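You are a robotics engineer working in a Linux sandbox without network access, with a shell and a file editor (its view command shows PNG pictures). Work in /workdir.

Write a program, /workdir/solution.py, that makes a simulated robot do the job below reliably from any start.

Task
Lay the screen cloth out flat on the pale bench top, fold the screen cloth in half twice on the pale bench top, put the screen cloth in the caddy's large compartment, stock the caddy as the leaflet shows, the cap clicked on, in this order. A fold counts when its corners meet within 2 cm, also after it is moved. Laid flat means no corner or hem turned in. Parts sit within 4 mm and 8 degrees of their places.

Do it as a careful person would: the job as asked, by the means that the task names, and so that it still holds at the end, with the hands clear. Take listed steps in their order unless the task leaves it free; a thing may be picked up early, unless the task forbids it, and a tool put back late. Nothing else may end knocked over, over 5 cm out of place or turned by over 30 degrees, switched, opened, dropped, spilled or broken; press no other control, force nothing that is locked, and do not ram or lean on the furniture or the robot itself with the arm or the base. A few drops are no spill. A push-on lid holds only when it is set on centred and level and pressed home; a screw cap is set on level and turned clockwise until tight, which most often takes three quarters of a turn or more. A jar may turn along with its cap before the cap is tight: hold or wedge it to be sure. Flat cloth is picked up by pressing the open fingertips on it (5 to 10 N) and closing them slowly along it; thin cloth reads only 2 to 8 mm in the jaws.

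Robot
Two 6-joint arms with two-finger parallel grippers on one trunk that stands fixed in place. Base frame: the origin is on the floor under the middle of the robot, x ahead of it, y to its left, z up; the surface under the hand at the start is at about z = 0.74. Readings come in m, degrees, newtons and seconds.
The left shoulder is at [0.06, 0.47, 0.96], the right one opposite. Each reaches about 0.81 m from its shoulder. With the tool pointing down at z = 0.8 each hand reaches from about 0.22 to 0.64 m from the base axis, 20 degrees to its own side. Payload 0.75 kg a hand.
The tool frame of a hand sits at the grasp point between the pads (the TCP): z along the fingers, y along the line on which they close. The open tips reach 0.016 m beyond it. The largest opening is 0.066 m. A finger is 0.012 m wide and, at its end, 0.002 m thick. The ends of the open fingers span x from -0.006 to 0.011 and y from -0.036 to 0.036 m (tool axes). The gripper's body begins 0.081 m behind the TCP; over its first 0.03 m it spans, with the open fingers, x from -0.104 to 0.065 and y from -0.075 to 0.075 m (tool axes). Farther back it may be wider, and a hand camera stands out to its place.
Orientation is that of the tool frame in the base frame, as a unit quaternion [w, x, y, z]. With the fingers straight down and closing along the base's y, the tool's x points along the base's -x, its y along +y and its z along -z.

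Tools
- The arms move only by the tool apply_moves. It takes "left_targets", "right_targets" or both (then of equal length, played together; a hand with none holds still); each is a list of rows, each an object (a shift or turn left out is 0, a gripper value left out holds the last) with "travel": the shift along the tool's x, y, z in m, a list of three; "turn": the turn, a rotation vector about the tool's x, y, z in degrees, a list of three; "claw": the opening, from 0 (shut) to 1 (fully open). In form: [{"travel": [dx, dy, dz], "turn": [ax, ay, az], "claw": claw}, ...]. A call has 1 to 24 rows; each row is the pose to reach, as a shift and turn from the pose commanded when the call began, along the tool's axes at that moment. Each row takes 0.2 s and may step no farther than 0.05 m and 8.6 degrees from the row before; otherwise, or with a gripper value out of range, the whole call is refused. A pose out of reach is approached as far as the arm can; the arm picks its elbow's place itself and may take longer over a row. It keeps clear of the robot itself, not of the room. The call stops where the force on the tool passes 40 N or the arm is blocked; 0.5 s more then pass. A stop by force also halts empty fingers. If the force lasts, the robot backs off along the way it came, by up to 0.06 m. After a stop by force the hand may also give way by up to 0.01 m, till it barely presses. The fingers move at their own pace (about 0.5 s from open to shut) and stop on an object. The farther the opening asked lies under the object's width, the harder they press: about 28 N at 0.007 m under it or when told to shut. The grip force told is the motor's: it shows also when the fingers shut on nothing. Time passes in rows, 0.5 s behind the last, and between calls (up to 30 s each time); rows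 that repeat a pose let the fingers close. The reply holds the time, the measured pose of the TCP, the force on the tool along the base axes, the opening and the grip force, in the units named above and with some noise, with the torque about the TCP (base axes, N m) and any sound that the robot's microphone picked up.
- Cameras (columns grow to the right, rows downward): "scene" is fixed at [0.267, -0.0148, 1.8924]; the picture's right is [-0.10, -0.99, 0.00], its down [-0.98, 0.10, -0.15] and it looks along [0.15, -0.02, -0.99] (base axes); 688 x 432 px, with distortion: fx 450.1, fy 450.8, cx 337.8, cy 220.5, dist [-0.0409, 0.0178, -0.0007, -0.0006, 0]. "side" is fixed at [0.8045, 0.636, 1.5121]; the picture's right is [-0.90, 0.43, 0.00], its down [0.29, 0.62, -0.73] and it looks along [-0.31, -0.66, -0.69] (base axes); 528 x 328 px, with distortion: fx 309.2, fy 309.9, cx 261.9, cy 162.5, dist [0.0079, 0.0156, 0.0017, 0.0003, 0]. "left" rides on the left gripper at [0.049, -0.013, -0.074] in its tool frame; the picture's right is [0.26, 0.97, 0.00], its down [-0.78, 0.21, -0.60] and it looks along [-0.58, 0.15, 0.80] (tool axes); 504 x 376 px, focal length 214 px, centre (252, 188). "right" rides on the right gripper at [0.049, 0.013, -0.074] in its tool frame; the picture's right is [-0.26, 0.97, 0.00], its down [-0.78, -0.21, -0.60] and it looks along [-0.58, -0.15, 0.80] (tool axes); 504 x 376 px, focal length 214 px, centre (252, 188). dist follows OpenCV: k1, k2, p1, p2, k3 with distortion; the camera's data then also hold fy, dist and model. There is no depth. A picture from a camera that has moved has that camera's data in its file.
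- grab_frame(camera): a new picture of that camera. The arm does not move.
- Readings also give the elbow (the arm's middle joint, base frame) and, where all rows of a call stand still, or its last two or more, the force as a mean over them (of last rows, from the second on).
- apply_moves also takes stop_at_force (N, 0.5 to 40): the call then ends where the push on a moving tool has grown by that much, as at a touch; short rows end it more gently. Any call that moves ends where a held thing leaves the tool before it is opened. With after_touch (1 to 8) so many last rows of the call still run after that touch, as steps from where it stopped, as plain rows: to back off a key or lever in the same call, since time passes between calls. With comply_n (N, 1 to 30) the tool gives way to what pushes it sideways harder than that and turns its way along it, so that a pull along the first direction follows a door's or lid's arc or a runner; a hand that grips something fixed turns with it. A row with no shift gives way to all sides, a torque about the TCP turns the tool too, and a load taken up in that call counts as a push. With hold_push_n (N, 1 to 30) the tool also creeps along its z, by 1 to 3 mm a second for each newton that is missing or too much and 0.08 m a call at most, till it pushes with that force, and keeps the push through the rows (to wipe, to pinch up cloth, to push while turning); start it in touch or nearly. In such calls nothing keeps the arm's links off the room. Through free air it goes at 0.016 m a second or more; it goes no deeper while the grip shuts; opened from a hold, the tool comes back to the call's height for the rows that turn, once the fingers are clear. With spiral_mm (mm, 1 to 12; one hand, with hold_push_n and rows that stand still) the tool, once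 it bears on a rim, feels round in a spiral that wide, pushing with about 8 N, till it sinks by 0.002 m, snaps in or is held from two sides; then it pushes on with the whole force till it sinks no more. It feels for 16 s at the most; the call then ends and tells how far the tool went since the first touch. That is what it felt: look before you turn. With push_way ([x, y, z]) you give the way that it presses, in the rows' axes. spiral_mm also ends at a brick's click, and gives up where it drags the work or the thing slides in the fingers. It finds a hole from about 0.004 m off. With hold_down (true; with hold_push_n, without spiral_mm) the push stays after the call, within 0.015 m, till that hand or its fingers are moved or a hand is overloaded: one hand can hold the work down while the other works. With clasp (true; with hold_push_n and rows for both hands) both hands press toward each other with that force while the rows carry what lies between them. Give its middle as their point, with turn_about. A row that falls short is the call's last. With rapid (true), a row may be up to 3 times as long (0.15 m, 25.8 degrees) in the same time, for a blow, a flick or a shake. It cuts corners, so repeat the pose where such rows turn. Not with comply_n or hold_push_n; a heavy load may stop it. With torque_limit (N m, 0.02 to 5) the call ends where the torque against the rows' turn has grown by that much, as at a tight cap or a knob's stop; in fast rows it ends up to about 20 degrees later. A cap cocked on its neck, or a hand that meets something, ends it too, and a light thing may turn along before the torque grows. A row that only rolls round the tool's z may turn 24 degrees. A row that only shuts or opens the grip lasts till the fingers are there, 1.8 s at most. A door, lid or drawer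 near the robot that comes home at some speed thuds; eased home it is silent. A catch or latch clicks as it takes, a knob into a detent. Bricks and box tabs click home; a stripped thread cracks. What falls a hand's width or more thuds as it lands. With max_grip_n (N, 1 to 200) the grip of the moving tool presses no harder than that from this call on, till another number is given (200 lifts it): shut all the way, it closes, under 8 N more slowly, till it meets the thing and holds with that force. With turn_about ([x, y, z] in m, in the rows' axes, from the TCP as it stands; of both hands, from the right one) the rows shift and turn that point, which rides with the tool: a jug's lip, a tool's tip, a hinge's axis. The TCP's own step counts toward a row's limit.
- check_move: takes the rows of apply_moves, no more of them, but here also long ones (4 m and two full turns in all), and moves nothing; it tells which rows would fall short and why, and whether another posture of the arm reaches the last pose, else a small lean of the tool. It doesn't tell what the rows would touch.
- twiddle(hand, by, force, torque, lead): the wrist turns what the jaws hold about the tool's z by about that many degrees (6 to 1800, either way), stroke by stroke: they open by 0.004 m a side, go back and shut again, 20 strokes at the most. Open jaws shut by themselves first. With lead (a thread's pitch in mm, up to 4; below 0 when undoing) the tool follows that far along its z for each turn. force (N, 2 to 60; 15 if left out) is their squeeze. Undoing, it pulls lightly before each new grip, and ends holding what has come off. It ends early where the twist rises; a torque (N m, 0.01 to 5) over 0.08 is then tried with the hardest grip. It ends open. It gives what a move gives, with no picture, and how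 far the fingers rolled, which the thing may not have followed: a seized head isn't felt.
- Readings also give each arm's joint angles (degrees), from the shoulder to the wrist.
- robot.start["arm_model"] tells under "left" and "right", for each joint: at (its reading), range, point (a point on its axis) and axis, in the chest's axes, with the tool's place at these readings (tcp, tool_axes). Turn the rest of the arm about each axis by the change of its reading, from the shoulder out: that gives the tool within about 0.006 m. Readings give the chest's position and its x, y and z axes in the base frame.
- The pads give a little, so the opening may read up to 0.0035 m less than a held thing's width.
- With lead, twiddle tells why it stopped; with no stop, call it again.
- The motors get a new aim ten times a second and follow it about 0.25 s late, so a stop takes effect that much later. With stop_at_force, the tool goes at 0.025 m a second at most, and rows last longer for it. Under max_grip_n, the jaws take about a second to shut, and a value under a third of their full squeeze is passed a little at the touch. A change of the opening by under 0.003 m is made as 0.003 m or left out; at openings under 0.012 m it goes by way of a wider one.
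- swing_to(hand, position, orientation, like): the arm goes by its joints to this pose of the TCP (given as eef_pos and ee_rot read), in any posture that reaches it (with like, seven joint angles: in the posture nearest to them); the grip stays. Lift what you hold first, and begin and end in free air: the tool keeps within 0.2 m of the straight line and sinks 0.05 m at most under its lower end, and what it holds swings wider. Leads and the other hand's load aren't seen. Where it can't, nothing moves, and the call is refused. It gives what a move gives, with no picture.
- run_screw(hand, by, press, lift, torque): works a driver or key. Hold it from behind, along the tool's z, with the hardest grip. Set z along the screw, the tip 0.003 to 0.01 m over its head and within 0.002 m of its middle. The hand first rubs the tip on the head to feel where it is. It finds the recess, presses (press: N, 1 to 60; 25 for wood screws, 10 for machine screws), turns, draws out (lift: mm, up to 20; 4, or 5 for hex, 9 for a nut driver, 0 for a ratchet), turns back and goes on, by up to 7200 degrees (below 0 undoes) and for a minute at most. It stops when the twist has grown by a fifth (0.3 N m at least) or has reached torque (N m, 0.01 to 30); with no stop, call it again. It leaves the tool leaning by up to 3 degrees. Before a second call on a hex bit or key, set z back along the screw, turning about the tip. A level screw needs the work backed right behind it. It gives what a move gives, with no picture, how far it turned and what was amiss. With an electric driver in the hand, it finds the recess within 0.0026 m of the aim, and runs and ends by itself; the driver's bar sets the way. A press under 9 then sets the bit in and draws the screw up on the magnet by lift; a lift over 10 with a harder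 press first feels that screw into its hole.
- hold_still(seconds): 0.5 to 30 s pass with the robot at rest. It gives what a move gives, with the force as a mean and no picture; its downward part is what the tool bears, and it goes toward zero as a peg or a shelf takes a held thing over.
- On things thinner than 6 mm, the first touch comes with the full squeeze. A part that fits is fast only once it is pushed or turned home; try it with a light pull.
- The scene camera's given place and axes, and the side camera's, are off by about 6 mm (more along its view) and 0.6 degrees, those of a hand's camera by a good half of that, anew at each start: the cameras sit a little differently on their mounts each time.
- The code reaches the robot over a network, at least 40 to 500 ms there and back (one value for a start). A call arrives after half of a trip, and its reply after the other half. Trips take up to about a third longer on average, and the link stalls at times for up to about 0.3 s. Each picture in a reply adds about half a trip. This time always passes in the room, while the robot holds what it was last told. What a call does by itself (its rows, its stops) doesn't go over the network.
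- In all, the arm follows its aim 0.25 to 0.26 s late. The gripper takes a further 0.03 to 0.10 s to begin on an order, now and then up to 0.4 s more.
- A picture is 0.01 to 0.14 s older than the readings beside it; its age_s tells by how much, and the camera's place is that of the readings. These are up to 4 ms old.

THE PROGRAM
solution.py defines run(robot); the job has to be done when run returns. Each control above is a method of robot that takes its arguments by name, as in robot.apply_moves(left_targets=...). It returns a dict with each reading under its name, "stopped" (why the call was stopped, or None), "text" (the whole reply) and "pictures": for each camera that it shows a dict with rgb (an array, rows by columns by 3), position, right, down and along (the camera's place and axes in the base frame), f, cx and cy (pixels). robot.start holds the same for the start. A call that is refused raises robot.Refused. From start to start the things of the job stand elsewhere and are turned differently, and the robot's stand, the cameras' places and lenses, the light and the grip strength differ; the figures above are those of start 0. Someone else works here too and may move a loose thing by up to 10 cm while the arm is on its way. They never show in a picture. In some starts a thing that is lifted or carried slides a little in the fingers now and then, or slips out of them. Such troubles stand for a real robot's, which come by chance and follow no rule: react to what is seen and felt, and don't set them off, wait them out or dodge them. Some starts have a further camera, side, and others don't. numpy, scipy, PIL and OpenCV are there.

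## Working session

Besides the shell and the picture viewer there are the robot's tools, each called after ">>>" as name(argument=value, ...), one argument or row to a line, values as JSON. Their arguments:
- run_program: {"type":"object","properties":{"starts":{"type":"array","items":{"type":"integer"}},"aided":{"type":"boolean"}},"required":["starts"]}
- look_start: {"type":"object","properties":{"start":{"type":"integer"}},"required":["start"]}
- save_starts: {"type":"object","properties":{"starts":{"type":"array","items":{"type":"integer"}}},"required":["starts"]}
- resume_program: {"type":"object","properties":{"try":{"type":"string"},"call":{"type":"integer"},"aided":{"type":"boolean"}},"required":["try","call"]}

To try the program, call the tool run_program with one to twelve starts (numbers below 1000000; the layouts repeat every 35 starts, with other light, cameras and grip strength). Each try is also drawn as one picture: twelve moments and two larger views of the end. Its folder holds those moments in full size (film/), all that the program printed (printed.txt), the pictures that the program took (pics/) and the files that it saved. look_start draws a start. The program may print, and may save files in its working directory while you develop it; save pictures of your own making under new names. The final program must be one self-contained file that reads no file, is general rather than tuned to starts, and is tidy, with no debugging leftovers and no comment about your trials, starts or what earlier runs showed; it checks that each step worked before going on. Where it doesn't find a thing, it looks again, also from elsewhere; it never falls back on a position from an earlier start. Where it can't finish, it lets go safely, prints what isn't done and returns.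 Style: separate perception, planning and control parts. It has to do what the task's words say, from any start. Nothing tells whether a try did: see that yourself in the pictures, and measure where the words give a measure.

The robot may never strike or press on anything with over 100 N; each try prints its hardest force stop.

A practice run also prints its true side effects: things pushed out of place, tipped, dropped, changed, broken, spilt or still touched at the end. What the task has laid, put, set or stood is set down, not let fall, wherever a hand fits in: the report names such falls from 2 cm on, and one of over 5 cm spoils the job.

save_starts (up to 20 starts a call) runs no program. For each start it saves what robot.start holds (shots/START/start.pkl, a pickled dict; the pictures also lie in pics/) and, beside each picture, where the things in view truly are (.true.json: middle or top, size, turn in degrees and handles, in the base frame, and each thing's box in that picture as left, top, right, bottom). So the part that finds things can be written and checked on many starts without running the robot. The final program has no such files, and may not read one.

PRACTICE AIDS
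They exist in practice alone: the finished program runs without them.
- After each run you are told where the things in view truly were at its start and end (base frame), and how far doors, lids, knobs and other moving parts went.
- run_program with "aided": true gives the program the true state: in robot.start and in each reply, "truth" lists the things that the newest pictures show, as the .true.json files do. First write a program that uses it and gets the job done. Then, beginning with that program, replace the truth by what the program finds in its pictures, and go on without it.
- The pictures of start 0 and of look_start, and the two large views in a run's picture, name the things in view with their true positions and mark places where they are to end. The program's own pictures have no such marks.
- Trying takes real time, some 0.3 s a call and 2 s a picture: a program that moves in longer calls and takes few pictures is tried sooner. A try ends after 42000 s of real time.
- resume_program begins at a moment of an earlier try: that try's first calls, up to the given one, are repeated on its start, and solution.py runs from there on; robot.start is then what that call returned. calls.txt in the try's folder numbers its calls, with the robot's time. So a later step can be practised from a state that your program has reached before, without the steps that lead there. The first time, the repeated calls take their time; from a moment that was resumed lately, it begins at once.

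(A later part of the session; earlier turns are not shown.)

```bash
cd /workdir/runs; d=$(ls -d * | tail -1); cut -c1-150 $d/printed.txt | grep -v "^left_\|^right_\|^chest"; grep -n "" $d/calls.txt | sed -n '44,56p'
```

```text
ready t 95.3 real 84 tip [ 0.0579 -0.239   1.0244] err [0.6073 0.5554 0.945 ] w 0.0659 F [0.6 4.6 3. ]  [[0.597, 0.109, 0.745], [0.553, 0.144, 0.741],
[-0.9516  0.2839 -0.5134  3.2976  0.3845  1.126  -0.0001  0.0028 -0.0014  0.0023 -0.0008 -0.0089  0.0031 -0.0083  0.0002 -0.2074 -0.1045  0.0102]
[-2.045  -1.0401 -0.5972  5.4114  1.6822  2.8586  0.0014 -0.0016 -0.0087 -0.0035 -0.0001  0.0011  0.0034  0.0045 -0.0048  0.3249  0.0775 -0.1415]
t: 95.3
right joints allow a turn about the tool's z of: [170.0, -170.0]
hover t 116.2 real 97 tip [ 0.451  -0.15    0.7602] err [ 1.0203 -0.0297  0.2314] w 0.04 F [ 0.7 -0.3  2. ]  [[0.597, 0.109, 0.745], [0.553, 0.144, 0.
settled t 117.5 real 98 tip [ 0.4503 -0.1494  0.7599] err [ 0.3207  0.5754 -0.0986] w 0.04 F [0.  0.8 1.6]  [[0.597, 0.109, 0.745], [0.553, 0.144, 0.7
z 0.750 t 119.2 real 99 tip [ 0.449  -0.1504  0.7509] err [-0.9901 -0.4055  0.8543] w 0.04 F [1.08 1.29 1.65]  [[0.597, 0.109, 0.745], [0.553, 0.144, 
z 0.745 t 120.8 real 100 tip [ 0.4485 -0.151   0.745 ] err [-1.5325 -0.9958 -0.0248] w 0.04 F [0.11 0.4  2.03]  [[0.597, 0.109, 0.745], [0.553, 0.144,
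z 0.742 t 122.5 real 101 tip [ 0.4487 -0.1506  0.7422] err [-1.3534 -0.614   0.2434] w 0.04 F [1.4  1.21 1.9 ]  [[0.597, 0.109, 0.745], [0.553, 0.144,
z 0.739 t 124.2 real 102 tip [ 0.4486 -0.1509  0.739 ] err [-1.4222 -0.9066 -0.0448] w 0.04 F [0.54 0.51 1.98]  [[0.597, 0.109, 0.745], [0.553, 0.144,
z 0.736 t 125.9 real 103 tip [ 0.449  -0.1505  0.7388] err [-0.9612 -0.5462  2.8345] w 0.04 F [-2.17 -1.71  7.98]  [[0.597, 0.109, 0.745], [0.553, 0.1
z 0.732 t 127.5 real 105 tip [ 0.4491 -0.1506  0.7388] err [-0.8853 -0.5946  6.8071] w 0.04 F [-5.02 -4.36 13.95]  [[0.597, 0.109, 0.745], [0.553, 0.1
z 0.728 t 129.3 real 106 tip [ 0.4494 -0.1505  0.7388] err [-0.6554 -0.4589 10.8317] w 0.04 F [-9.08 -8.11 21.3 ]  [[0.597, 0.109, 0.745], [0.553, 0.1
up t 132.5 real 108 tip [ 0.4504 -0.151   0.9484] err [ 0.3642 -0.964  -1.6066] w 0.04 F [ 1.   0.4 -4. ]  [[0.597, 0.109, 0.745], [0.553, 0.144, 0.74
hover t 144.8 real 116 tip [0.4502 0.4014 0.7603] err [0.206  1.429  0.3352] w 0.04 F [ 0.9 -0.5  2.3]  [[0.597, 0.109, 0.745], [0.553, 0.144, 0.741],
settled t 146.0 real 117 tip [0.4497 0.4007 0.7594] err [-0.3174  0.7307 -0.5541] w 0.04 F [ 0.4 -0.7  2. ]  [[0.597, 0.109, 0.745], [0.553, 0.144, 0.
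z 0.750 t 147.7 real 118 tip [0.4499 0.4009 0.7505] err [-0.1413  0.8645  0.4776] w 0.04 F [ 1.33 -0.47  1.97]  [[0.597, 0.109, 0.745], [0.553, 0.144,
z 0.745 t 149.4 real 119 tip [0.4489 0.3999 0.7447] err [-1.1229 -0.1446 -0.3051] w 0.04 F [1.15 0.03 1.77]  [[0.597, 0.109, 0.745], [0.553, 0.144, 0.
z 0.742 t 151.0 real 120 tip [0.4485 0.4003 0.7414] err [-1.5034  0.3355 -0.6277] w 0.04 F [ 0.63 -0.03  2.12]  [[0.597, 0.109, 0.745], [0.553, 0.144,
z 0.739 t 152.7 real 122 tip [0.4482 0.4002 0.7407] err [-1.7581  0.1616  1.6634] w 0.04 F [-2.44  0.57  6.85]  [[0.597, 0.109, 0.745], [0.553, 0.144,
z 0.736 t 154.4 real 123 tip [0.4483 0.4003 0.7406] err [-1.659   0.2571  4.5635] w 0.04 F [-7.17  1.23 15.86]  [[0.597, 0.109, 0.745], [0.553, 0.144,
z 0.732 t 156.1 real 124 tip [0.4489 0.4004 0.7402] err [-1.113   0.3942  8.2392] w 0.04 F [-15.78   2.54  28.05]  [[0.597, 0.109, 0.745], [0.553, 0.1
z 0.728 t 157.5 real 125 tip [0.4486 0.4001 0.7406] err [0. 0. 0.] w 0.04 F [-18.95   4.16  33.03] stopped in row 3 (left hand): the force on the tool
up t 160.8 real 128 tip [0.4496 0.4001 0.9466] err [-0.42    0.0817 -3.377 ] w 0.04 F [-0.1  0.2 -3.1]  [[0.597, 0.109, 0.745], [0.553, 0.144, 0.741],
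44:44 113.1 s apply_moves
45:45 116.2 s apply_moves
46:46 117.5 s apply_moves
47:47 119.2 s apply_moves
48:48 120.8 s apply_moves
49:49 122.5 s apply_moves
50:50 124.2 s apply_moves
51:51 125.9 s apply_moves
52:52 127.5 s apply_moves
53:53 129.3 s apply_moves
54:54 132.5 s apply_moves
55:55 136.8 s apply_moves
56:56 141.7 s apply_moves
```

```bash
cd /workdir/dev; python3 - <<'EOF'
s=open('../src/50_control.py').read()
s=s.replace('''        """After a stop, the command lies about where the arm is."""
        self.aim, self.way = self.joints.copy(), np.zeros(6)
        self.command = forward(self.side, self.aim - self.lag())''','''        """After a stop, the commanded pose is the measured one."""
        self.aim, self.way = self.joints.copy(), np.zeros(6)
        self.command = forward(self.side, self.aim)''')
open('../src/50_control.py','w').write(s)
EOF
grep " 95.3" ../runs/005_start0/calls.txt
cat >> dbg.py <<'EOF'
from PIL import Image
NP=[0]
def snap(rig,tag,cams=('scene','side')):
    for c in cams:
        r=rig.robot.grab_frame(camera=c); p=r['pictures'][c]
        Image.fromarray(p['rgb']).save('s%02d_%s_%s.png'%(NP[0],tag,c))
    NP[0]+=1
EOF
cat > e2.py <<'EOF'
def run(robot):
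    rig=Rig(robot); load_state(rig,'/workdir/runs/005_start0/state.pkl')
    side='right'; xy=np.array([0.432,0.012])
    ax=hand_axes(heading(xy-SHOULDER[side][:2]),15)
    rig.travel({side:Pose.with_tip(at_height(xy,0.95),ax)},openings={side:0.05})
    rig.move(side,Pose.with_tip(at_height(xy,0.80),ax)); say(rig,'hover',side); snap(rig,'hover',('right',))
    rig.move(side,Pose.with_tip(at_height(xy,0.736),ax),speed=0.06); say(rig,'down',side); snap(rig,'down',('right','side'))
    rig.grip({side:0},rows=8); say(rig,'shut',side); snap(rig,'shut',('right',))
    rig.move(side,Pose.with_tip(at_height(xy,0.85),ax)); say(rig,'lift',side); snap(rig,'lift',('right','side'))
    rig.move(side,Pose.with_tip([0.45,-0.05,1.0],hand_axes(45,45))); say(rig,'lift',side); snap(rig,'lift',('side',))
    rig.move(side,Pose.with_tip([0.45,-0.12,1.22],hand_axes(45,70))); say(rig,'lift',side); snap(rig,'lift',('side','scene','right'))
    rig.take(robot.hold_still(seconds=2)); say(rig,'hang',side); print(thing(rig,'screen cloth'))
    rig.travel({'left':Pose.with_tip([0.30,0.17,1.0],hand_axes(-60,50))}); snap(rig,'look',('left','side'))
    rig.travel({'left':stowed('left')})
    rig.move(side,Pose.with_tip([0.62,-0.12,1.2],hand_axes(30,70))); say(rig,'far',side)
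    rig.move(side,Pose.with_tip([0.50,-0.12,0.95],hand_axes(30,40)),Pose.with_tip([0.30,-0.2,0.77],hand_axes(30,0))); say(rig,'lay',side)
    rig.grip({side:0.04}); rig.move(side,Pose.with_tip([0.30,-0.2,0.95],hand_axes(30,0))); rig.travel({side:stowed(side)}); say(rig,'done',side); snap(rig,'end')
EOF
cat > show.py <<'EOF'
import sys,glob,os
from util import *
# usage: show.py run pattern cols scale
d=sys.argv[1]
if d=='last': d=sorted(glob.glob('/workdir/runs/*'))[-1]
else: d='/workdir/runs/'+d
fs=sorted(sum([glob.glob(d+'/'+p) for p in sys.argv[2].split(',')],[]))
cols=int(sys.argv[3]) if len(sys.argv)>3 else 4; w=int(sys.argv[4]) if len(sys.argv)>4 else 480
ims=[np.array(Image.open(f).convert('RGB')) for f in fs]
ims=[cv2.resize(i,None,fx=w/i.shape[1],fy=w/i.shape[1],interpolation=cv2.INTER_AREA if w<i.shape[1] else cv2.INTER_CUBIC) for i in ims]
sheet(ims,cols,'a',[os.path.basename(f)[:-4] for f in fs])
EOF
python3 build.py dbg.py e2.py
```

```text
43 95.3 s apply_moves
```

>>> resume_program(
  try="005_start0",
  call=43,
  aided=true,
)

```text
start 0: the program ran to its end; ended at 160 s after 30 calls; force stops 0; side effects: none; picture: runs/006_start0/film.png
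truly, at the start (base frame, m): screen cloth middle [0.488, 0.124, 0.759], its own corners [[0.597, 0.109, 0.745], [0.553, 0.144, 0.741], [0.482, 0.215, 0.745], [0.432, -0.009, 0.767]], 31% lying open; pale bench top top [0.645, -0.14, 0.74], turned 90.0 degrees; caddy's large compartment top [0.464, -0.435, 0.744], turned -90.0 degrees; screen cleaner middle [0.41, 0.305, 0.799], turned 159.0 degrees; dusting brush middle [0.33, 0.185, 0.8], turned -90.0 degrees; swab tube middle [0.348, 0.106, 0.789], turned -46.0 degrees; air bulb middle [0.304, -0.095, 0.801], turned -39.0 degrees; pump cap middle [0.425, 0.205, 0.755], turned 130.0 degrees; supplies tray middle [0.33, 0.18, 0.749], turned -90.0 degrees
truly, at the end (base frame, m): screen cloth middle [0.446, -0.158, 0.751], its own corners [[0.439, -0.14, 0.741], [0.583, -0.11, 0.741], [0.519, -0.143, 0.741], [0.264, -0.239, 0.751]], 47% lying open; pale bench top top [0.645, -0.14, 0.74], turned 90.0 degrees; caddy's large compartment top [0.464, -0.435, 0.744], turned -90.0 degrees; screen cleaner middle [0.41, 0.305, 0.799], turned 159.0 degrees; dusting brush middle [0.33, 0.185, 0.8], turned -90.0 degrees; swab tube middle [0.348, 0.106, 0.789], turned -46.0 degrees; air bulb middle [0.304, -0.095, 0.801], turned -39.0 degrees; pump cap middle [0.425, 0.205, 0.755], turned 130.0 degrees; supplies tray middle [0.33, 0.18, 0.749], turned -90.0 degrees
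hover t 102.9 real 86 tip [0.433  0.0117 0.8017] err [ 0.9762 -0.3494  1.6908] w 0.0499 F [0.9 0.9 1.3]  [[0.597, 0.109, 0.745], [0.553, 0.144, 0.741], [0.482, 0.215, 0.745], [0.432, -0.009, 0.767]] 0.31
down t 106.3 real 94 tip [0.4325 0.0124 0.742 ] err [0.4835 0.363  5.9743] w 0.0499 F [-4.9 -7.  10.3]  [[0.597, 0.109, 0.745], [0.553, 0.144, 0.741], [0.483, 0.215, 0.746], [0.423, -0.012, 0.755]] 0.31
shut t 115.1 real 134 tip [0.4298 0.0177 0.7422] err [-2.2377  5.72    6.2223] w 0.0051 F [-1.68 -0.73  7.81]  [[0.597, 0.11, 0.745], [0.553, 0.144, 0.741], [0.466, 0.214, 0.741], [0.416, -0.007, 0.762]] 0.3
lift t 118.1 real 147 tip [0.4331 0.0115 0.8507] err [ 1.1007 -0.5232  0.6736] w 0.0019 F [ 1.9  0.4 -3.4]  [[0.601, 0.125, 0.741], [0.553, 0.148, 0.741], [0.443, 0.201, 0.741], [0.419, -0.015, 0.866]] 0.31
lift t 122.1 real 165 tip [ 0.4502 -0.0495  1.0007] err [0.1628 0.5203 0.6947] w 0.0019 F [5.1 6.3 0.3]  [[0.429, -0.084, 0.778], [0.509, 0.135, 0.741], [0.402, -0.074, 0.741], [0.431, -0.075, 1.004]] 0.28
lift t 126.2 real 183 tip [ 0.4496 -0.1194  1.2183] err [-0.379   0.6062 -1.6267] w 0.0019 F [ 0.8  1.3 -3.4]  [[0.404, -0.128, 1.001], [0.493, -0.089, 0.858], [0.47, -0.14, 0.946], [0.435, -0.142, 1.208]] 0.15
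hang t 131.2 real 202 tip [ 0.4497 -0.1194  1.2183] err [-0.2887  0.5444 -1.6539] w 0.0019 F [ 0.4   0.95 -2.85]  [[0.404, -0.117, 1.001], [0.494, -0.088, 0.858], [0.468, -0.138, 0.946], [0.435, -0.142, 1.209]] 0.15
{'name': 'screen cloth', 'centre': [0.458, -0.113, 1.042], 'corners': [[0.399, -0.127, 0.953], [0.513, -0.176, 0.961], [0.509, -0.101, 0.878], [0.404, -0.049, 0.934]], 'top_z': 1.236, 'own_corners': [[0.404, -0.117, 1.001], [0.494, -0.088, 0.858], [0.468, -0.138, 0.946], [0.435, -0.142, 1.209]], 'lies_open': 0.15}
far t 142.3 real 244 tip [ 0.6195 -0.1215  1.1996] err [-0.4972 -1.4849 -0.345 ] w 0.0019 F [-6.4 -4.7 -2.5]  [[0.577, -0.096, 0.982], [0.667, -0.1, 0.837], [0.621, -0.136, 0.926], [0.597, -0.137, 1.191]] 0.15
lay t 150.1 real 277 tip [ 0.3005 -0.2017  0.7707] err [ 0.4634 -1.7337  0.6883] w 0.0019 F [1.8 0.1 2.8]  [[0.439, -0.14, 0.741], [0.583, -0.11, 0.741], [0.519, -0.143, 0.741], [0.282, -0.222, 0.796]] 0.43
done t 158.4 real 296 tip [ 0.068  -0.2342  1.0247] err [-0.2362 -0.5489  0.1724] w 0.04 F [-0.7  3.6  0.7]  [[0.439, -0.14, 0.741], [0.583, -0.11, 0.741], [0.519, -0.143, 0.741], [0.264, -0.239, 0.751]] 0.47
```

```bash
cd /workdir/dev; python3 show.py last 's0*.png' 4 500; cd ../runs; d=$(ls -d * | tail -1); head -5 $d/printed.txt
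```

```text
hover t 102.9 real 86 tip [0.433  0.0117 0.8017] err [ 0.9762 -0.3494  1.6908] w 0.0499 F [0.9 0.9 1.3]  [[0.597, 0.109, 0.745], [0.553, 0.144, 0.741], [0.482, 0.215, 0.745], [0.432, -0.009, 0.767]] 0.31
down t 106.3 real 94 tip [0.4325 0.0124 0.742 ] err [0.4835 0.363  5.9743] w 0.0499 F [-4.9 -7.  10.3]  [[0.597, 0.109, 0.745], [0.553, 0.144, 0.741], [0.483, 0.215, 0.746], [0.423, -0.012, 0.755]] 0.31
shut t 115.1 real 134 tip [0.4298 0.0177 0.7422] err [-2.2377  5.72    6.2223] w 0.0051 F [-1.68 -0.73  7.81]  [[0.597, 0.11, 0.745], [0.553, 0.144, 0.741], [0.466, 0.214, 0.741], [0.416, -0.007, 0.762]] 0.3
lift t 118.1 real 147 tip [0.4331 0.0115 0.8507] err [ 1.1007 -0.5232  0.6736] w 0.0019 F [ 1.9  0.4 -3.4]  [[0.601, 0.125, 0.741], [0.553, 0.148, 0.741], [0.443, 0.201, 0.741], [0.419, -0.015, 0.866]] 0.31
lift t 122.1 real 165 tip [ 0.4502 -0.0495  1.0007] err [0.1628 0.5203 0.6947] w 0.0019 F [5.1 6.3 0.3]  [[0.429, -0.084, 0.778], [0.509, 0.135, 0.741], [0.402, -0.074, 0.741], [0.431, -0.075, 1.004]] 0.28
```

View /workdir/view/a.png

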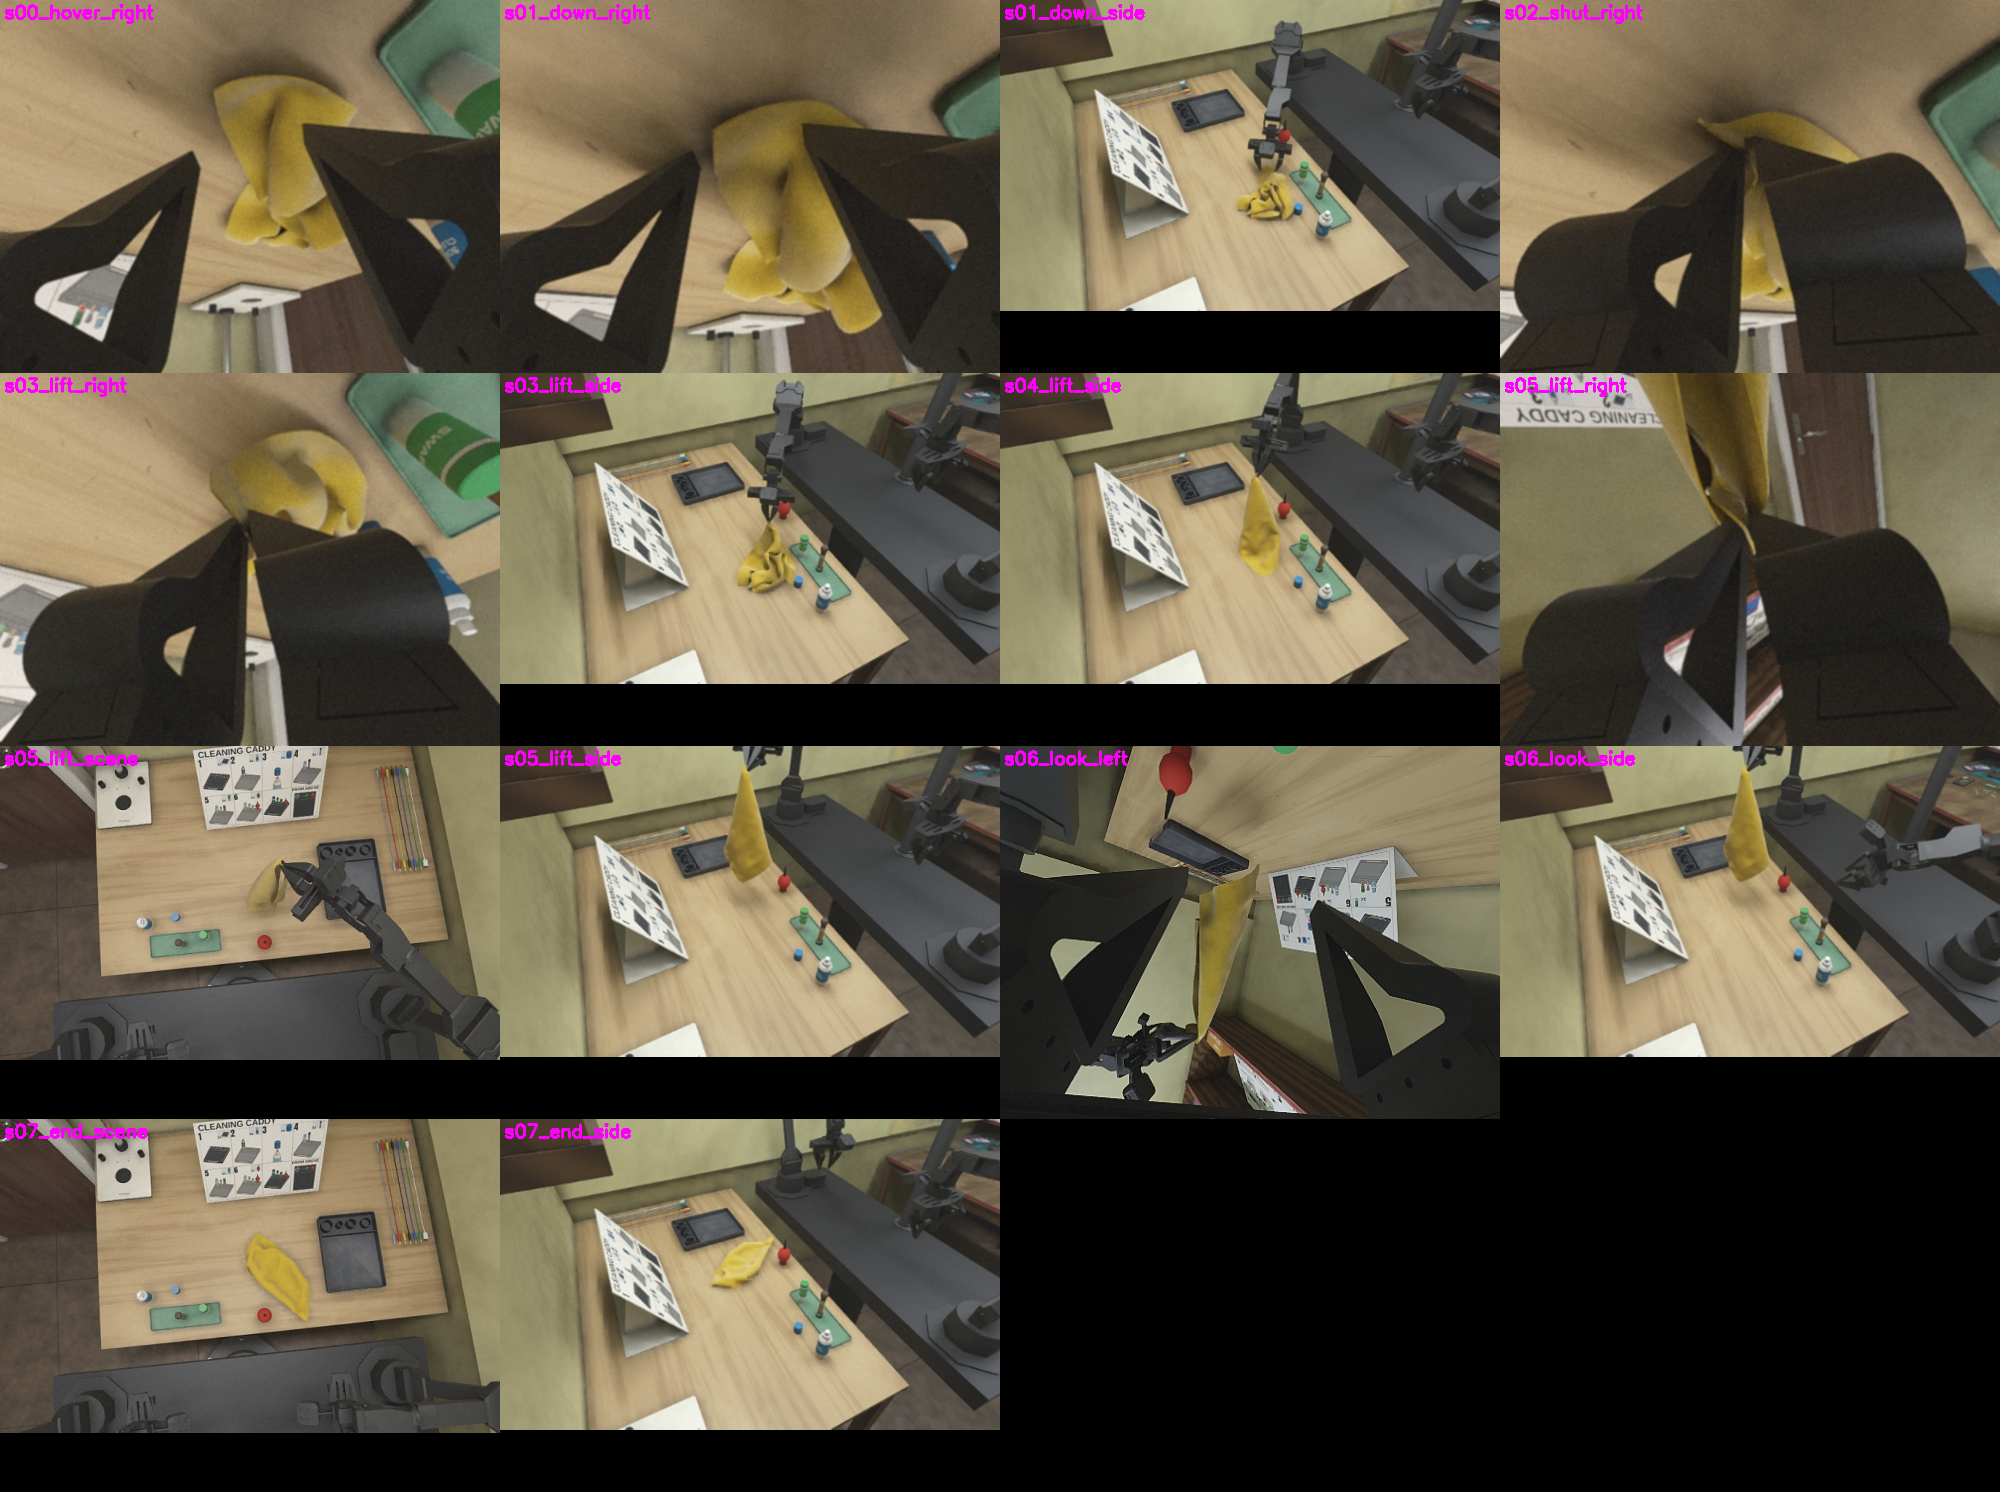

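```bash
cd /workdir/dev; cat > calviews.py <<'EOF'
from lib import *
import pickle,sys
cv2.setNumThreads(1)
def hv(side,p):
    v=View(p); ax=v.pose.axes@CAMERA_AXES[side].T
    v.joints=inverse(side,Pose(v.pose.place-ax@CAMERA_PLACE[side],ax)); return v
for s in sys.argv[1:]:
    log=pickle.load(open(f'../runs/004_start{s}/log.pkl','rb'))
    ps=[g['pictures']['scene'] for h,c,g in log if h=='scene']
    scene=View({**ps[0],'rgb':np.mean([p['rgb'] for p in ps],0)})
    allv={H:[hv(H,g['pictures'][h]) for h,c,g in log if h==H] for H in SIDES}
    err={H:ArmErrors(H) for H in SIDES}
    calibrate(scene,allv,err); g=GrainMap(scene); out=[]
    for H in SIDES:
        for v in allv[H]:
            P=err[H].camera_pose(v.joints); f=g.register(v,P,g.BANDS[1:]); v.pose=f.pose if f else P; v.cache={}; out.append(v)
    scene.cache={}
    pickle.dump((scene,out),open(f'views{s}.pkl','wb'))
EOF
export OMP_NUM_THREADS=1; python3 calviews.py 0 3 & python3 calviews.py 12; wait
cat > prof.py <<'EOF'
from lib import *
from util import truth,sheet
import pickle
ims=[]
for n in ['screen cleaner','dusting brush','swab tube','air bulb','pump cap']:
    c=[]
    for s in (0,3,12):
        scene,V=pickle.load(open(f'views{s}.pkl','rb')); t=truth(s)[n]; foot=at_height(t['centre'],t['foot_top_z'][0]); H=t['size'][2]
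        for v in V:
            u=v.project(np.array([foot,foot+[0,0,H]]))
            if not v.inside(u,8).all(): continue
            d=v.pose.place-foot-[0,0,H/2]; el=np.degrees(np.arctan2(d[2],length(d[:2])))
            a=unit(np.cross(UP,d)); r,z=np.meshgrid(np.arange(-.035,.035,.0004),np.arange(.14,-.015,-.0004))
            px=v.project(foot+r[...,None]*a+z[...,None]*UP).astype(np.float32)
            im=cv2.remap(v.rgb,px,None,cv2.INTER_CUBIC)
            if (im.max(2)<45).mean()>0.12: continue
            for k in range(0,14): cv2.line(im,(0,int((.14-k*.01)/.0004)),(8 if k%5 else 16,int((.14-k*.01)/.0004)),(255,0,0))
            for k in range(-3,4): cv2.line(im,(int((k*.01+.035)/.0004),0),(int((k*.01+.035)/.0004),8),(255,0,0))
            c.append((length(u[0]-u[1])*np.cos(np.radians(el))**2,el,im))
    c.sort(key=lambda t:-t[0]); 
    for _,el,im in c[:4]:
        cv2.putText(im,'%d'%el,(130,30),0,.6,(255,0,255),1); ims.append(im)
sheet(ims,10,'a')
EOF
python3 prof.py
```

```text
(no output)
```

View /workdir/view/a.png

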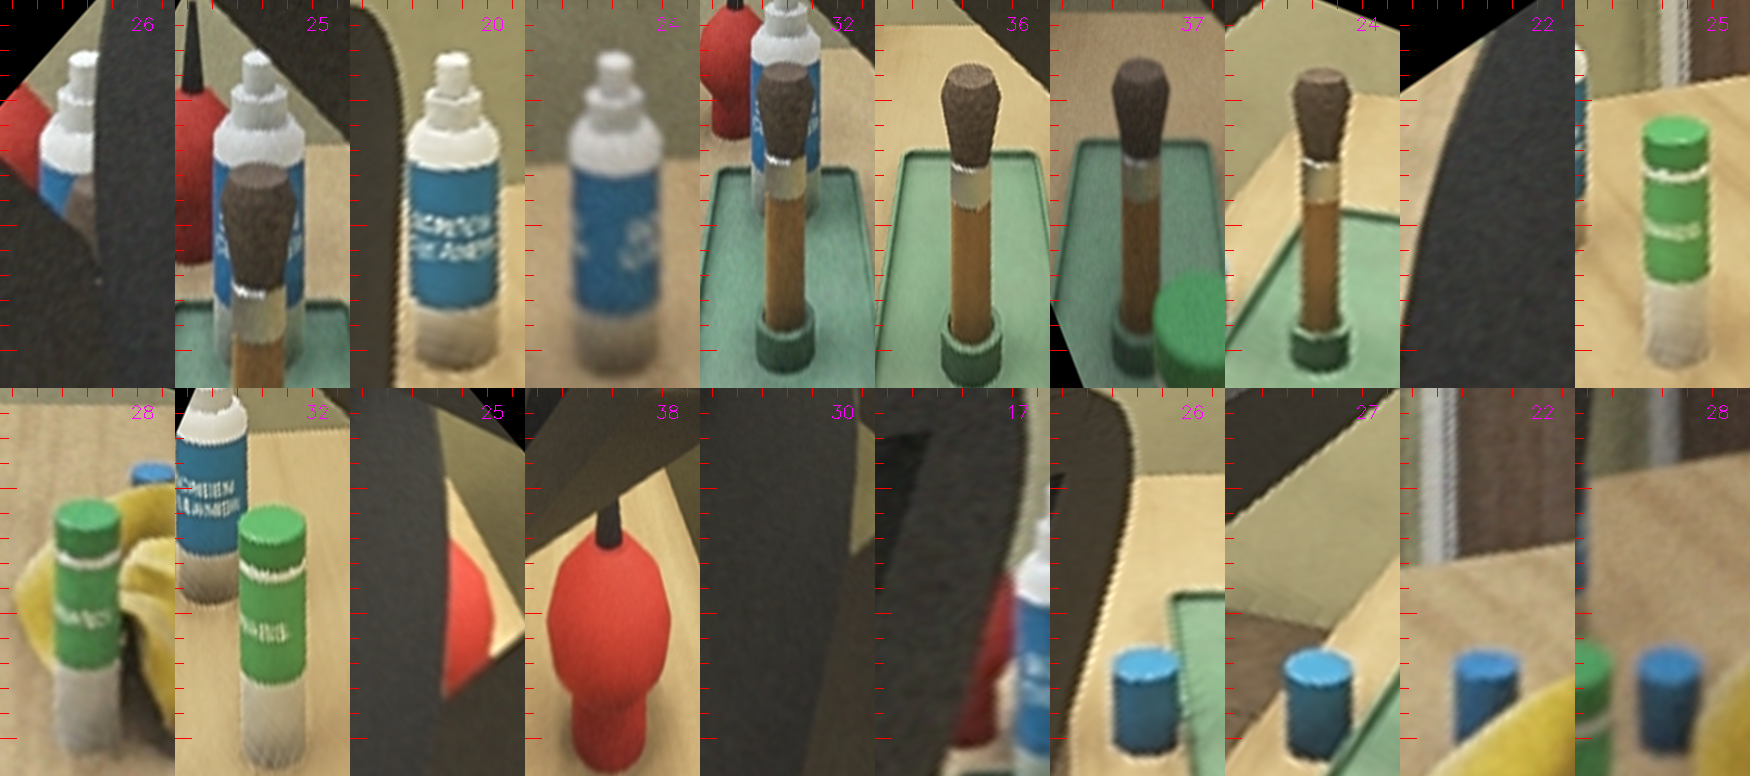

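```bash
cd /workdir; ls; ls src dev runs; wc -l src/*.py; cat src/00_head.py src/10_geometry.py
```

```text
dev
pics
runs
shots
solution.py
src
start0
view
dev:
build.py
calviews.py
dbg.py
e1.py
e2.py
f0.txt
f12.txt
fing.py
fit.py
kin.py
lag.py
lib.py
prof.py
r0.txt
r12.txt
reg.py
reg0.pkl
reg12.pkl
show.py
tcal.py
util.py
views0.pkl
views12.pkl
views3.pkl

runs:
003_start0
004_start0
004_start12
004_start3
005_start0
006_start0

src:
00_head.py
10_geometry.py
20_percept_base.py
21_calibration.py
50_control.py
60_setup.py
   21 src/00_head.py
  238 src/10_geometry.py
   75 src/20_percept_base.py
  197 src/21_calibration.py
  209 src/50_control.py
   47 src/60_setup.py
  787 total
"""Spread and fold the screen cloth, put it in the caddy, and stock the caddy.

The file has five parts: geometry, perception, planning, control and the job.
Lengths are in metres, angles in degrees unless a name or a comment says otherwise.
"""
import itertools
from dataclasses import dataclass, field

import cv2
import numpy as np
from scipy.ndimage import map_coordinates
from scipy.optimize import least_squares
from scipy.spatial.transform import Rotation

BENCH_Z = 0.74
SIDES = ("left", "right")
UP = np.array([0.0, 0.0, 1.0])


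class Trouble(Exception):
    """A step could not be done."""


# ======================================================================================
# Geometry: rotations, the arms' kinematics and the cameras
# ======================================================================================

SHOULDER = {"left": np.array([0.06, 0.47, 0.96]), "right": np.array([0.06, -0.47, 0.96])}
MIRROR = {"left": -1.0, "right": 1.0}
UPPER_ARM, FOREARM, HAND = np.array([0.06, 0.0, 0.3]), 0.3, 0.1997
FINGERS_DOWN = np.diag([-1.0, 1.0, -1.0])
FINGERS_AHEAD = np.array([[0.0, 0.0, 1.0], [0.0, 1.0, 0.0], [-1.0, 0.0, 0.0]])
FULL_OPENING = 0.066
TIP = np.array([0.0035, 0.0, 0.0155])          # midway between the fingertips, in tool axes
CAMERA_PLACE = {"left": np.array([0.04858, -0.01287, -0.07434]),
                "right": np.array([0.04885, 0.01200, -0.07430])}
CAMERA_AXES = {"left": np.array([[0.2567, -0.7758, -0.5765], [0.9665, 0.2061, 0.1530], [0.0002, -0.5964, 0.8027]]),
               "right": np.array([[-0.2552, -0.7760, -0.5768], [0.9669, -0.2050, -0.1520], [-0.0003, -0.5965, 0.8026]])}


def rot_x(angle):
    c, s = np.cos(np.radians(angle)), np.sin(np.radians(angle))
    return np.array([[1, 0, 0], [0, c, -s], [0, s, c]])


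def rot_y(angle):
    c, s = np.cos(np.radians(angle)), np.sin(np.radians(angle))
    return np.array([[c, 0, s], [0, 1, 0], [-s, 0, c]])


def rot_z(angle):
    c, s = np.cos(np.radians(angle)), np.sin(np.radians(angle))
    return np.array([[c, -s, 0], [s, c, 0], [0, 0, 1]])


def turn_matrix(vector):
    """The rotation for a rotation vector in radians."""
    return Rotation.from_rotvec(vector).as_matrix()


def turn_vector(matrix):
    """The rotation vector, in radians, of a rotation."""
    return Rotation.from_matrix(matrix).as_rotvec()


def unit(vector):
    vector = np.asarray(vector, float)
    return vector / (np.linalg.norm(vector, axis=-1, keepdims=True) + 1e-12)


def length(vector):
    return np.linalg.norm(vector, axis=-1)


def heading(vector):
    return float(np.degrees(np.arctan2(vector[1], vector[0])))


def direction(angle):
    return np.array([np.cos(np.radians(angle)), np.sin(np.radians(angle))])


def wrap(angle, period=360.0):
    return (angle + period / 2) % period - period / 2


def at_height(point, z):
    return np.array([point[0], point[1], z])


def hand_axes(yaw, lean=0.0):
    """Tool axes with the fingers down, leaning towards the heading yaw, and closing across it."""
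    return rot_z(yaw) @ rot_y(-lean) @ FINGERS_DOWN


@dataclass
class Pose:
    place: np.ndarray
    axes: np.ndarray

    def point(self, local):
        return self.place + np.asarray(local) @ self.axes.T

    def local(self, point):
        return (np.asarray(point) - self.place) @ self.axes

    def shifted(self, shift):
        return Pose(self.place + shift, self.axes)

    @property
    def tip(self):
        return self.point(TIP)

    @staticmethod
    def with_tip(tip, axes):
        return Pose(np.asarray(tip) - axes @ TIP, axes)


def forward(side, joints):
    mirror = MIRROR[side]
    axes = rot_z(mirror * joints[0]) @ rot_y(joints[1])
    place = SHOULDER[side] + axes @ UPPER_ARM
    axes = axes @ rot_y(joints[2] - 90)
    place = place + FOREARM * axes[:, 0]
    axes = axes @ rot_x(mirror * joints[3]) @ rot_y(joints[4]) @ rot_x(mirror * joints[5])
    return Pose(place + HAND * axes[:, 0], axes @ FINGERS_AHEAD)


def inverse(side, pose):
    """Joint angles with the elbow up. Out of reach, the arm is stretched towards the pose."""
    wrist = pose.place - HAND * pose.axes[:, 2] - SHOULDER[side]
    upper = length(UPPER_ARM)
    span = np.clip(length(wrist), 0.05, upper + FOREARM - 1e-6)
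    kink = np.degrees(np.arctan2(UPPER_ARM[0], UPPER_ARM[2]))
    rise = np.degrees(np.arctan2(wrist[2], length(wrist[:2])))
    at_shoulder = np.degrees(np.arccos((upper ** 2 + span ** 2 - FOREARM ** 2) / (2 * upper * span)))
    at_elbow = np.degrees(np.arccos((upper ** 2 + FOREARM ** 2 - span ** 2) / (2 * upper * FOREARM)))
    azimuth, shoulder, elbow = heading(wrist), 90 - kink - rise - at_shoulder, 180 - at_elbow + kink
    m = (rot_z(azimuth) @ rot_y(shoulder + elbow - 90)).T @ pose.axes @ FINGERS_AHEAD.T
    roll, pitch, twist = np.degrees([np.arctan2(m[1, 0], -m[2, 0]), np.arccos(np.clip(m[0, 0], -1, 1)),
                                     np.arctan2(m[0, 1], m[0, 2])])
    mirror = MIRROR[side]
    return np.array([mirror * azimuth, shoulder, elbow, mirror * roll, pitch, mirror * twist])


@dataclass
class ArmErrors:
    """How an arm and its camera truly differ from what the motors read."""
    side: str
    values: np.ndarray = field(default_factory=lambda: np.zeros(18))
    SPREAD = np.r_[2.0, 1.0, 1.0, 4.0, 1.5, 3.0, [0.004] * 3, [0.004] * 3, [0.006] * 3, [0.5] * 3]

    def joint_errors(self, joints):
        offsets, flex = self.values[:6].copy(), self.values[15:18]
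        offsets[[1, 2, 4]] += flex * gravity_levers(joints) / [0.4, 0.3, 0.2]
        return offsets

    def true_pose(self, joints):
        return forward(self.side, joints + self.joint_errors(joints)).shifted(self.values[6:9])

    def motor_angles(self, pose):
        joints = inverse(self.side, pose.shifted(-self.values[6:9]))
        return joints - self.joint_errors(joints)

    def camera_on_hand(self):
        return Pose(CAMERA_PLACE[self.side] + self.values[9:12],
                    turn_matrix(self.values[12:15]) @ CAMERA_AXES[self.side])

    def camera_pose(self, joints):
        hand, mount = self.true_pose(joints), self.camera_on_hand()
        return Pose(hand.point(mount.place), hand.axes @ mount.axes)


def gravity_levers(joints):
    """The levers on which the arm's weight acts at the shoulder, the elbow and the wrist."""
    upper = (rot_y(joints[1]) @ UPPER_ARM)[0]
    fore = FOREARM * np.cos(np.radians(joints[1] + joints[2] - 90))
    hand = HAND * np.cos(np.radians(joints[1] + joints[2] + joints[4] - 90))
    return np.array([upper + 0.65 * fore + 0.25 * hand, fore + 0.4 * hand, hand])


class View:
    """A picture with its camera's lens and pose."""

    def __init__(self, picture):
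        self.rgb = np.asarray(picture["rgb"])
        u, _, vt = np.linalg.svd(np.array([picture["right"], picture["down"], picture["along"]], float).T)
        self.pose = Pose(np.array(picture["position"], float), u @ vt)
        self.focal = np.array([picture["f"], picture.get("fy", picture["f"])], float)
        self.centre = np.array([picture["cx"], picture["cy"]], float) - 0.5
        self.distortion = np.array(picture.get("dist", np.zeros(5)), float)
        self.joints = None
        self.cache = {}

    def distort(self, xy):
        if not self.distortion.any():
            return xy
        k1, k2, p1, p2, k3 = self.distortion
        x, y = xy[..., 0], xy[..., 1]
        r2 = x * x + y * y
        k = 1 + r2 * (k1 + r2 * (k2 + r2 * k3))
        return np.stack([x * k + 2 * p1 * x * y + p2 * (r2 + 2 * x * x),
                         y * k + p1 * (r2 + 2 * y * y) + 2 * p2 * x * y], -1)

    def project(self, points, pose=None):
        """Pixels of points; what lies behind the camera lands far outside the picture."""
        local = (pose or self.pose).local(points)
        xy = local[..., :2] / np.maximum(local[..., 2:], 1e-3)
        pixels = self.distort(np.clip(xy, -1.8, 1.8)) * self.focal + self.centre
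        return np.where(local[..., 2:] > 0.01, pixels, -1e3)

    def rays(self, pixels):
        seen = (np.asarray(pixels, float) - self.centre) / self.focal
        xy = seen
        for _ in range(6):
            xy = xy + seen - self.distort(xy)
        return np.concatenate([xy, np.ones_like(xy[..., :1])], -1) @ self.pose.axes.T

    def on_plane(self, pixels, z=BENCH_Z):
        rays = self.rays(pixels)
        return self.pose.place + rays * (z - self.pose.place[2]) / rays[..., 2:]

    def inside(self, pixels, margin=0):
        size = np.array(self.rgb.shape[1::-1])
        return ((pixels >= margin) & (pixels <= size - 1 - margin)).all(-1)


class Grid:
    """A map of part of the bench seen from above: rows run along -x, columns along -y."""

    def __init__(self, low, high, cell):
        self.high, self.cell = np.array(high[:2], float), cell
        self.shape = tuple(np.round((self.high - low[:2]) / cell).astype(int) + 1)
        self.xy = self.place(np.stack(np.indices(self.shape), -1))

    def place(self, index):
        return self.high - np.asarray(index) * self.cell

    def index(self, place):
        return (self.high - np.asarray(place)[..., :2]) / self.cell

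    def pixels(self, view, z=BENCH_Z, pose=None):
        points = np.dstack([self.xy, np.full(self.shape, z)])
        return view.project(points, pose).astype(np.float32)

    def read(self, layer, places):
        return sample(layer, self.index(places)[..., ::-1])


def sample(image, pixels):
    """Interpolated values of a one-channel image at (column, row) positions; 0 outside."""
    pixels = np.asarray(pixels, float)
    flat = pixels.reshape(-1, 2)
    values = map_coordinates(image.astype(np.float32, copy=False), [flat[:, 1], flat[:, 0]], order=1)
    return values.reshape(pixels.shape[:-1])


def remap(image, pixels):
    return cv2.remap(image.astype(np.float32, copy=False), pixels, None, cv2.INTER_LINEAR)
```

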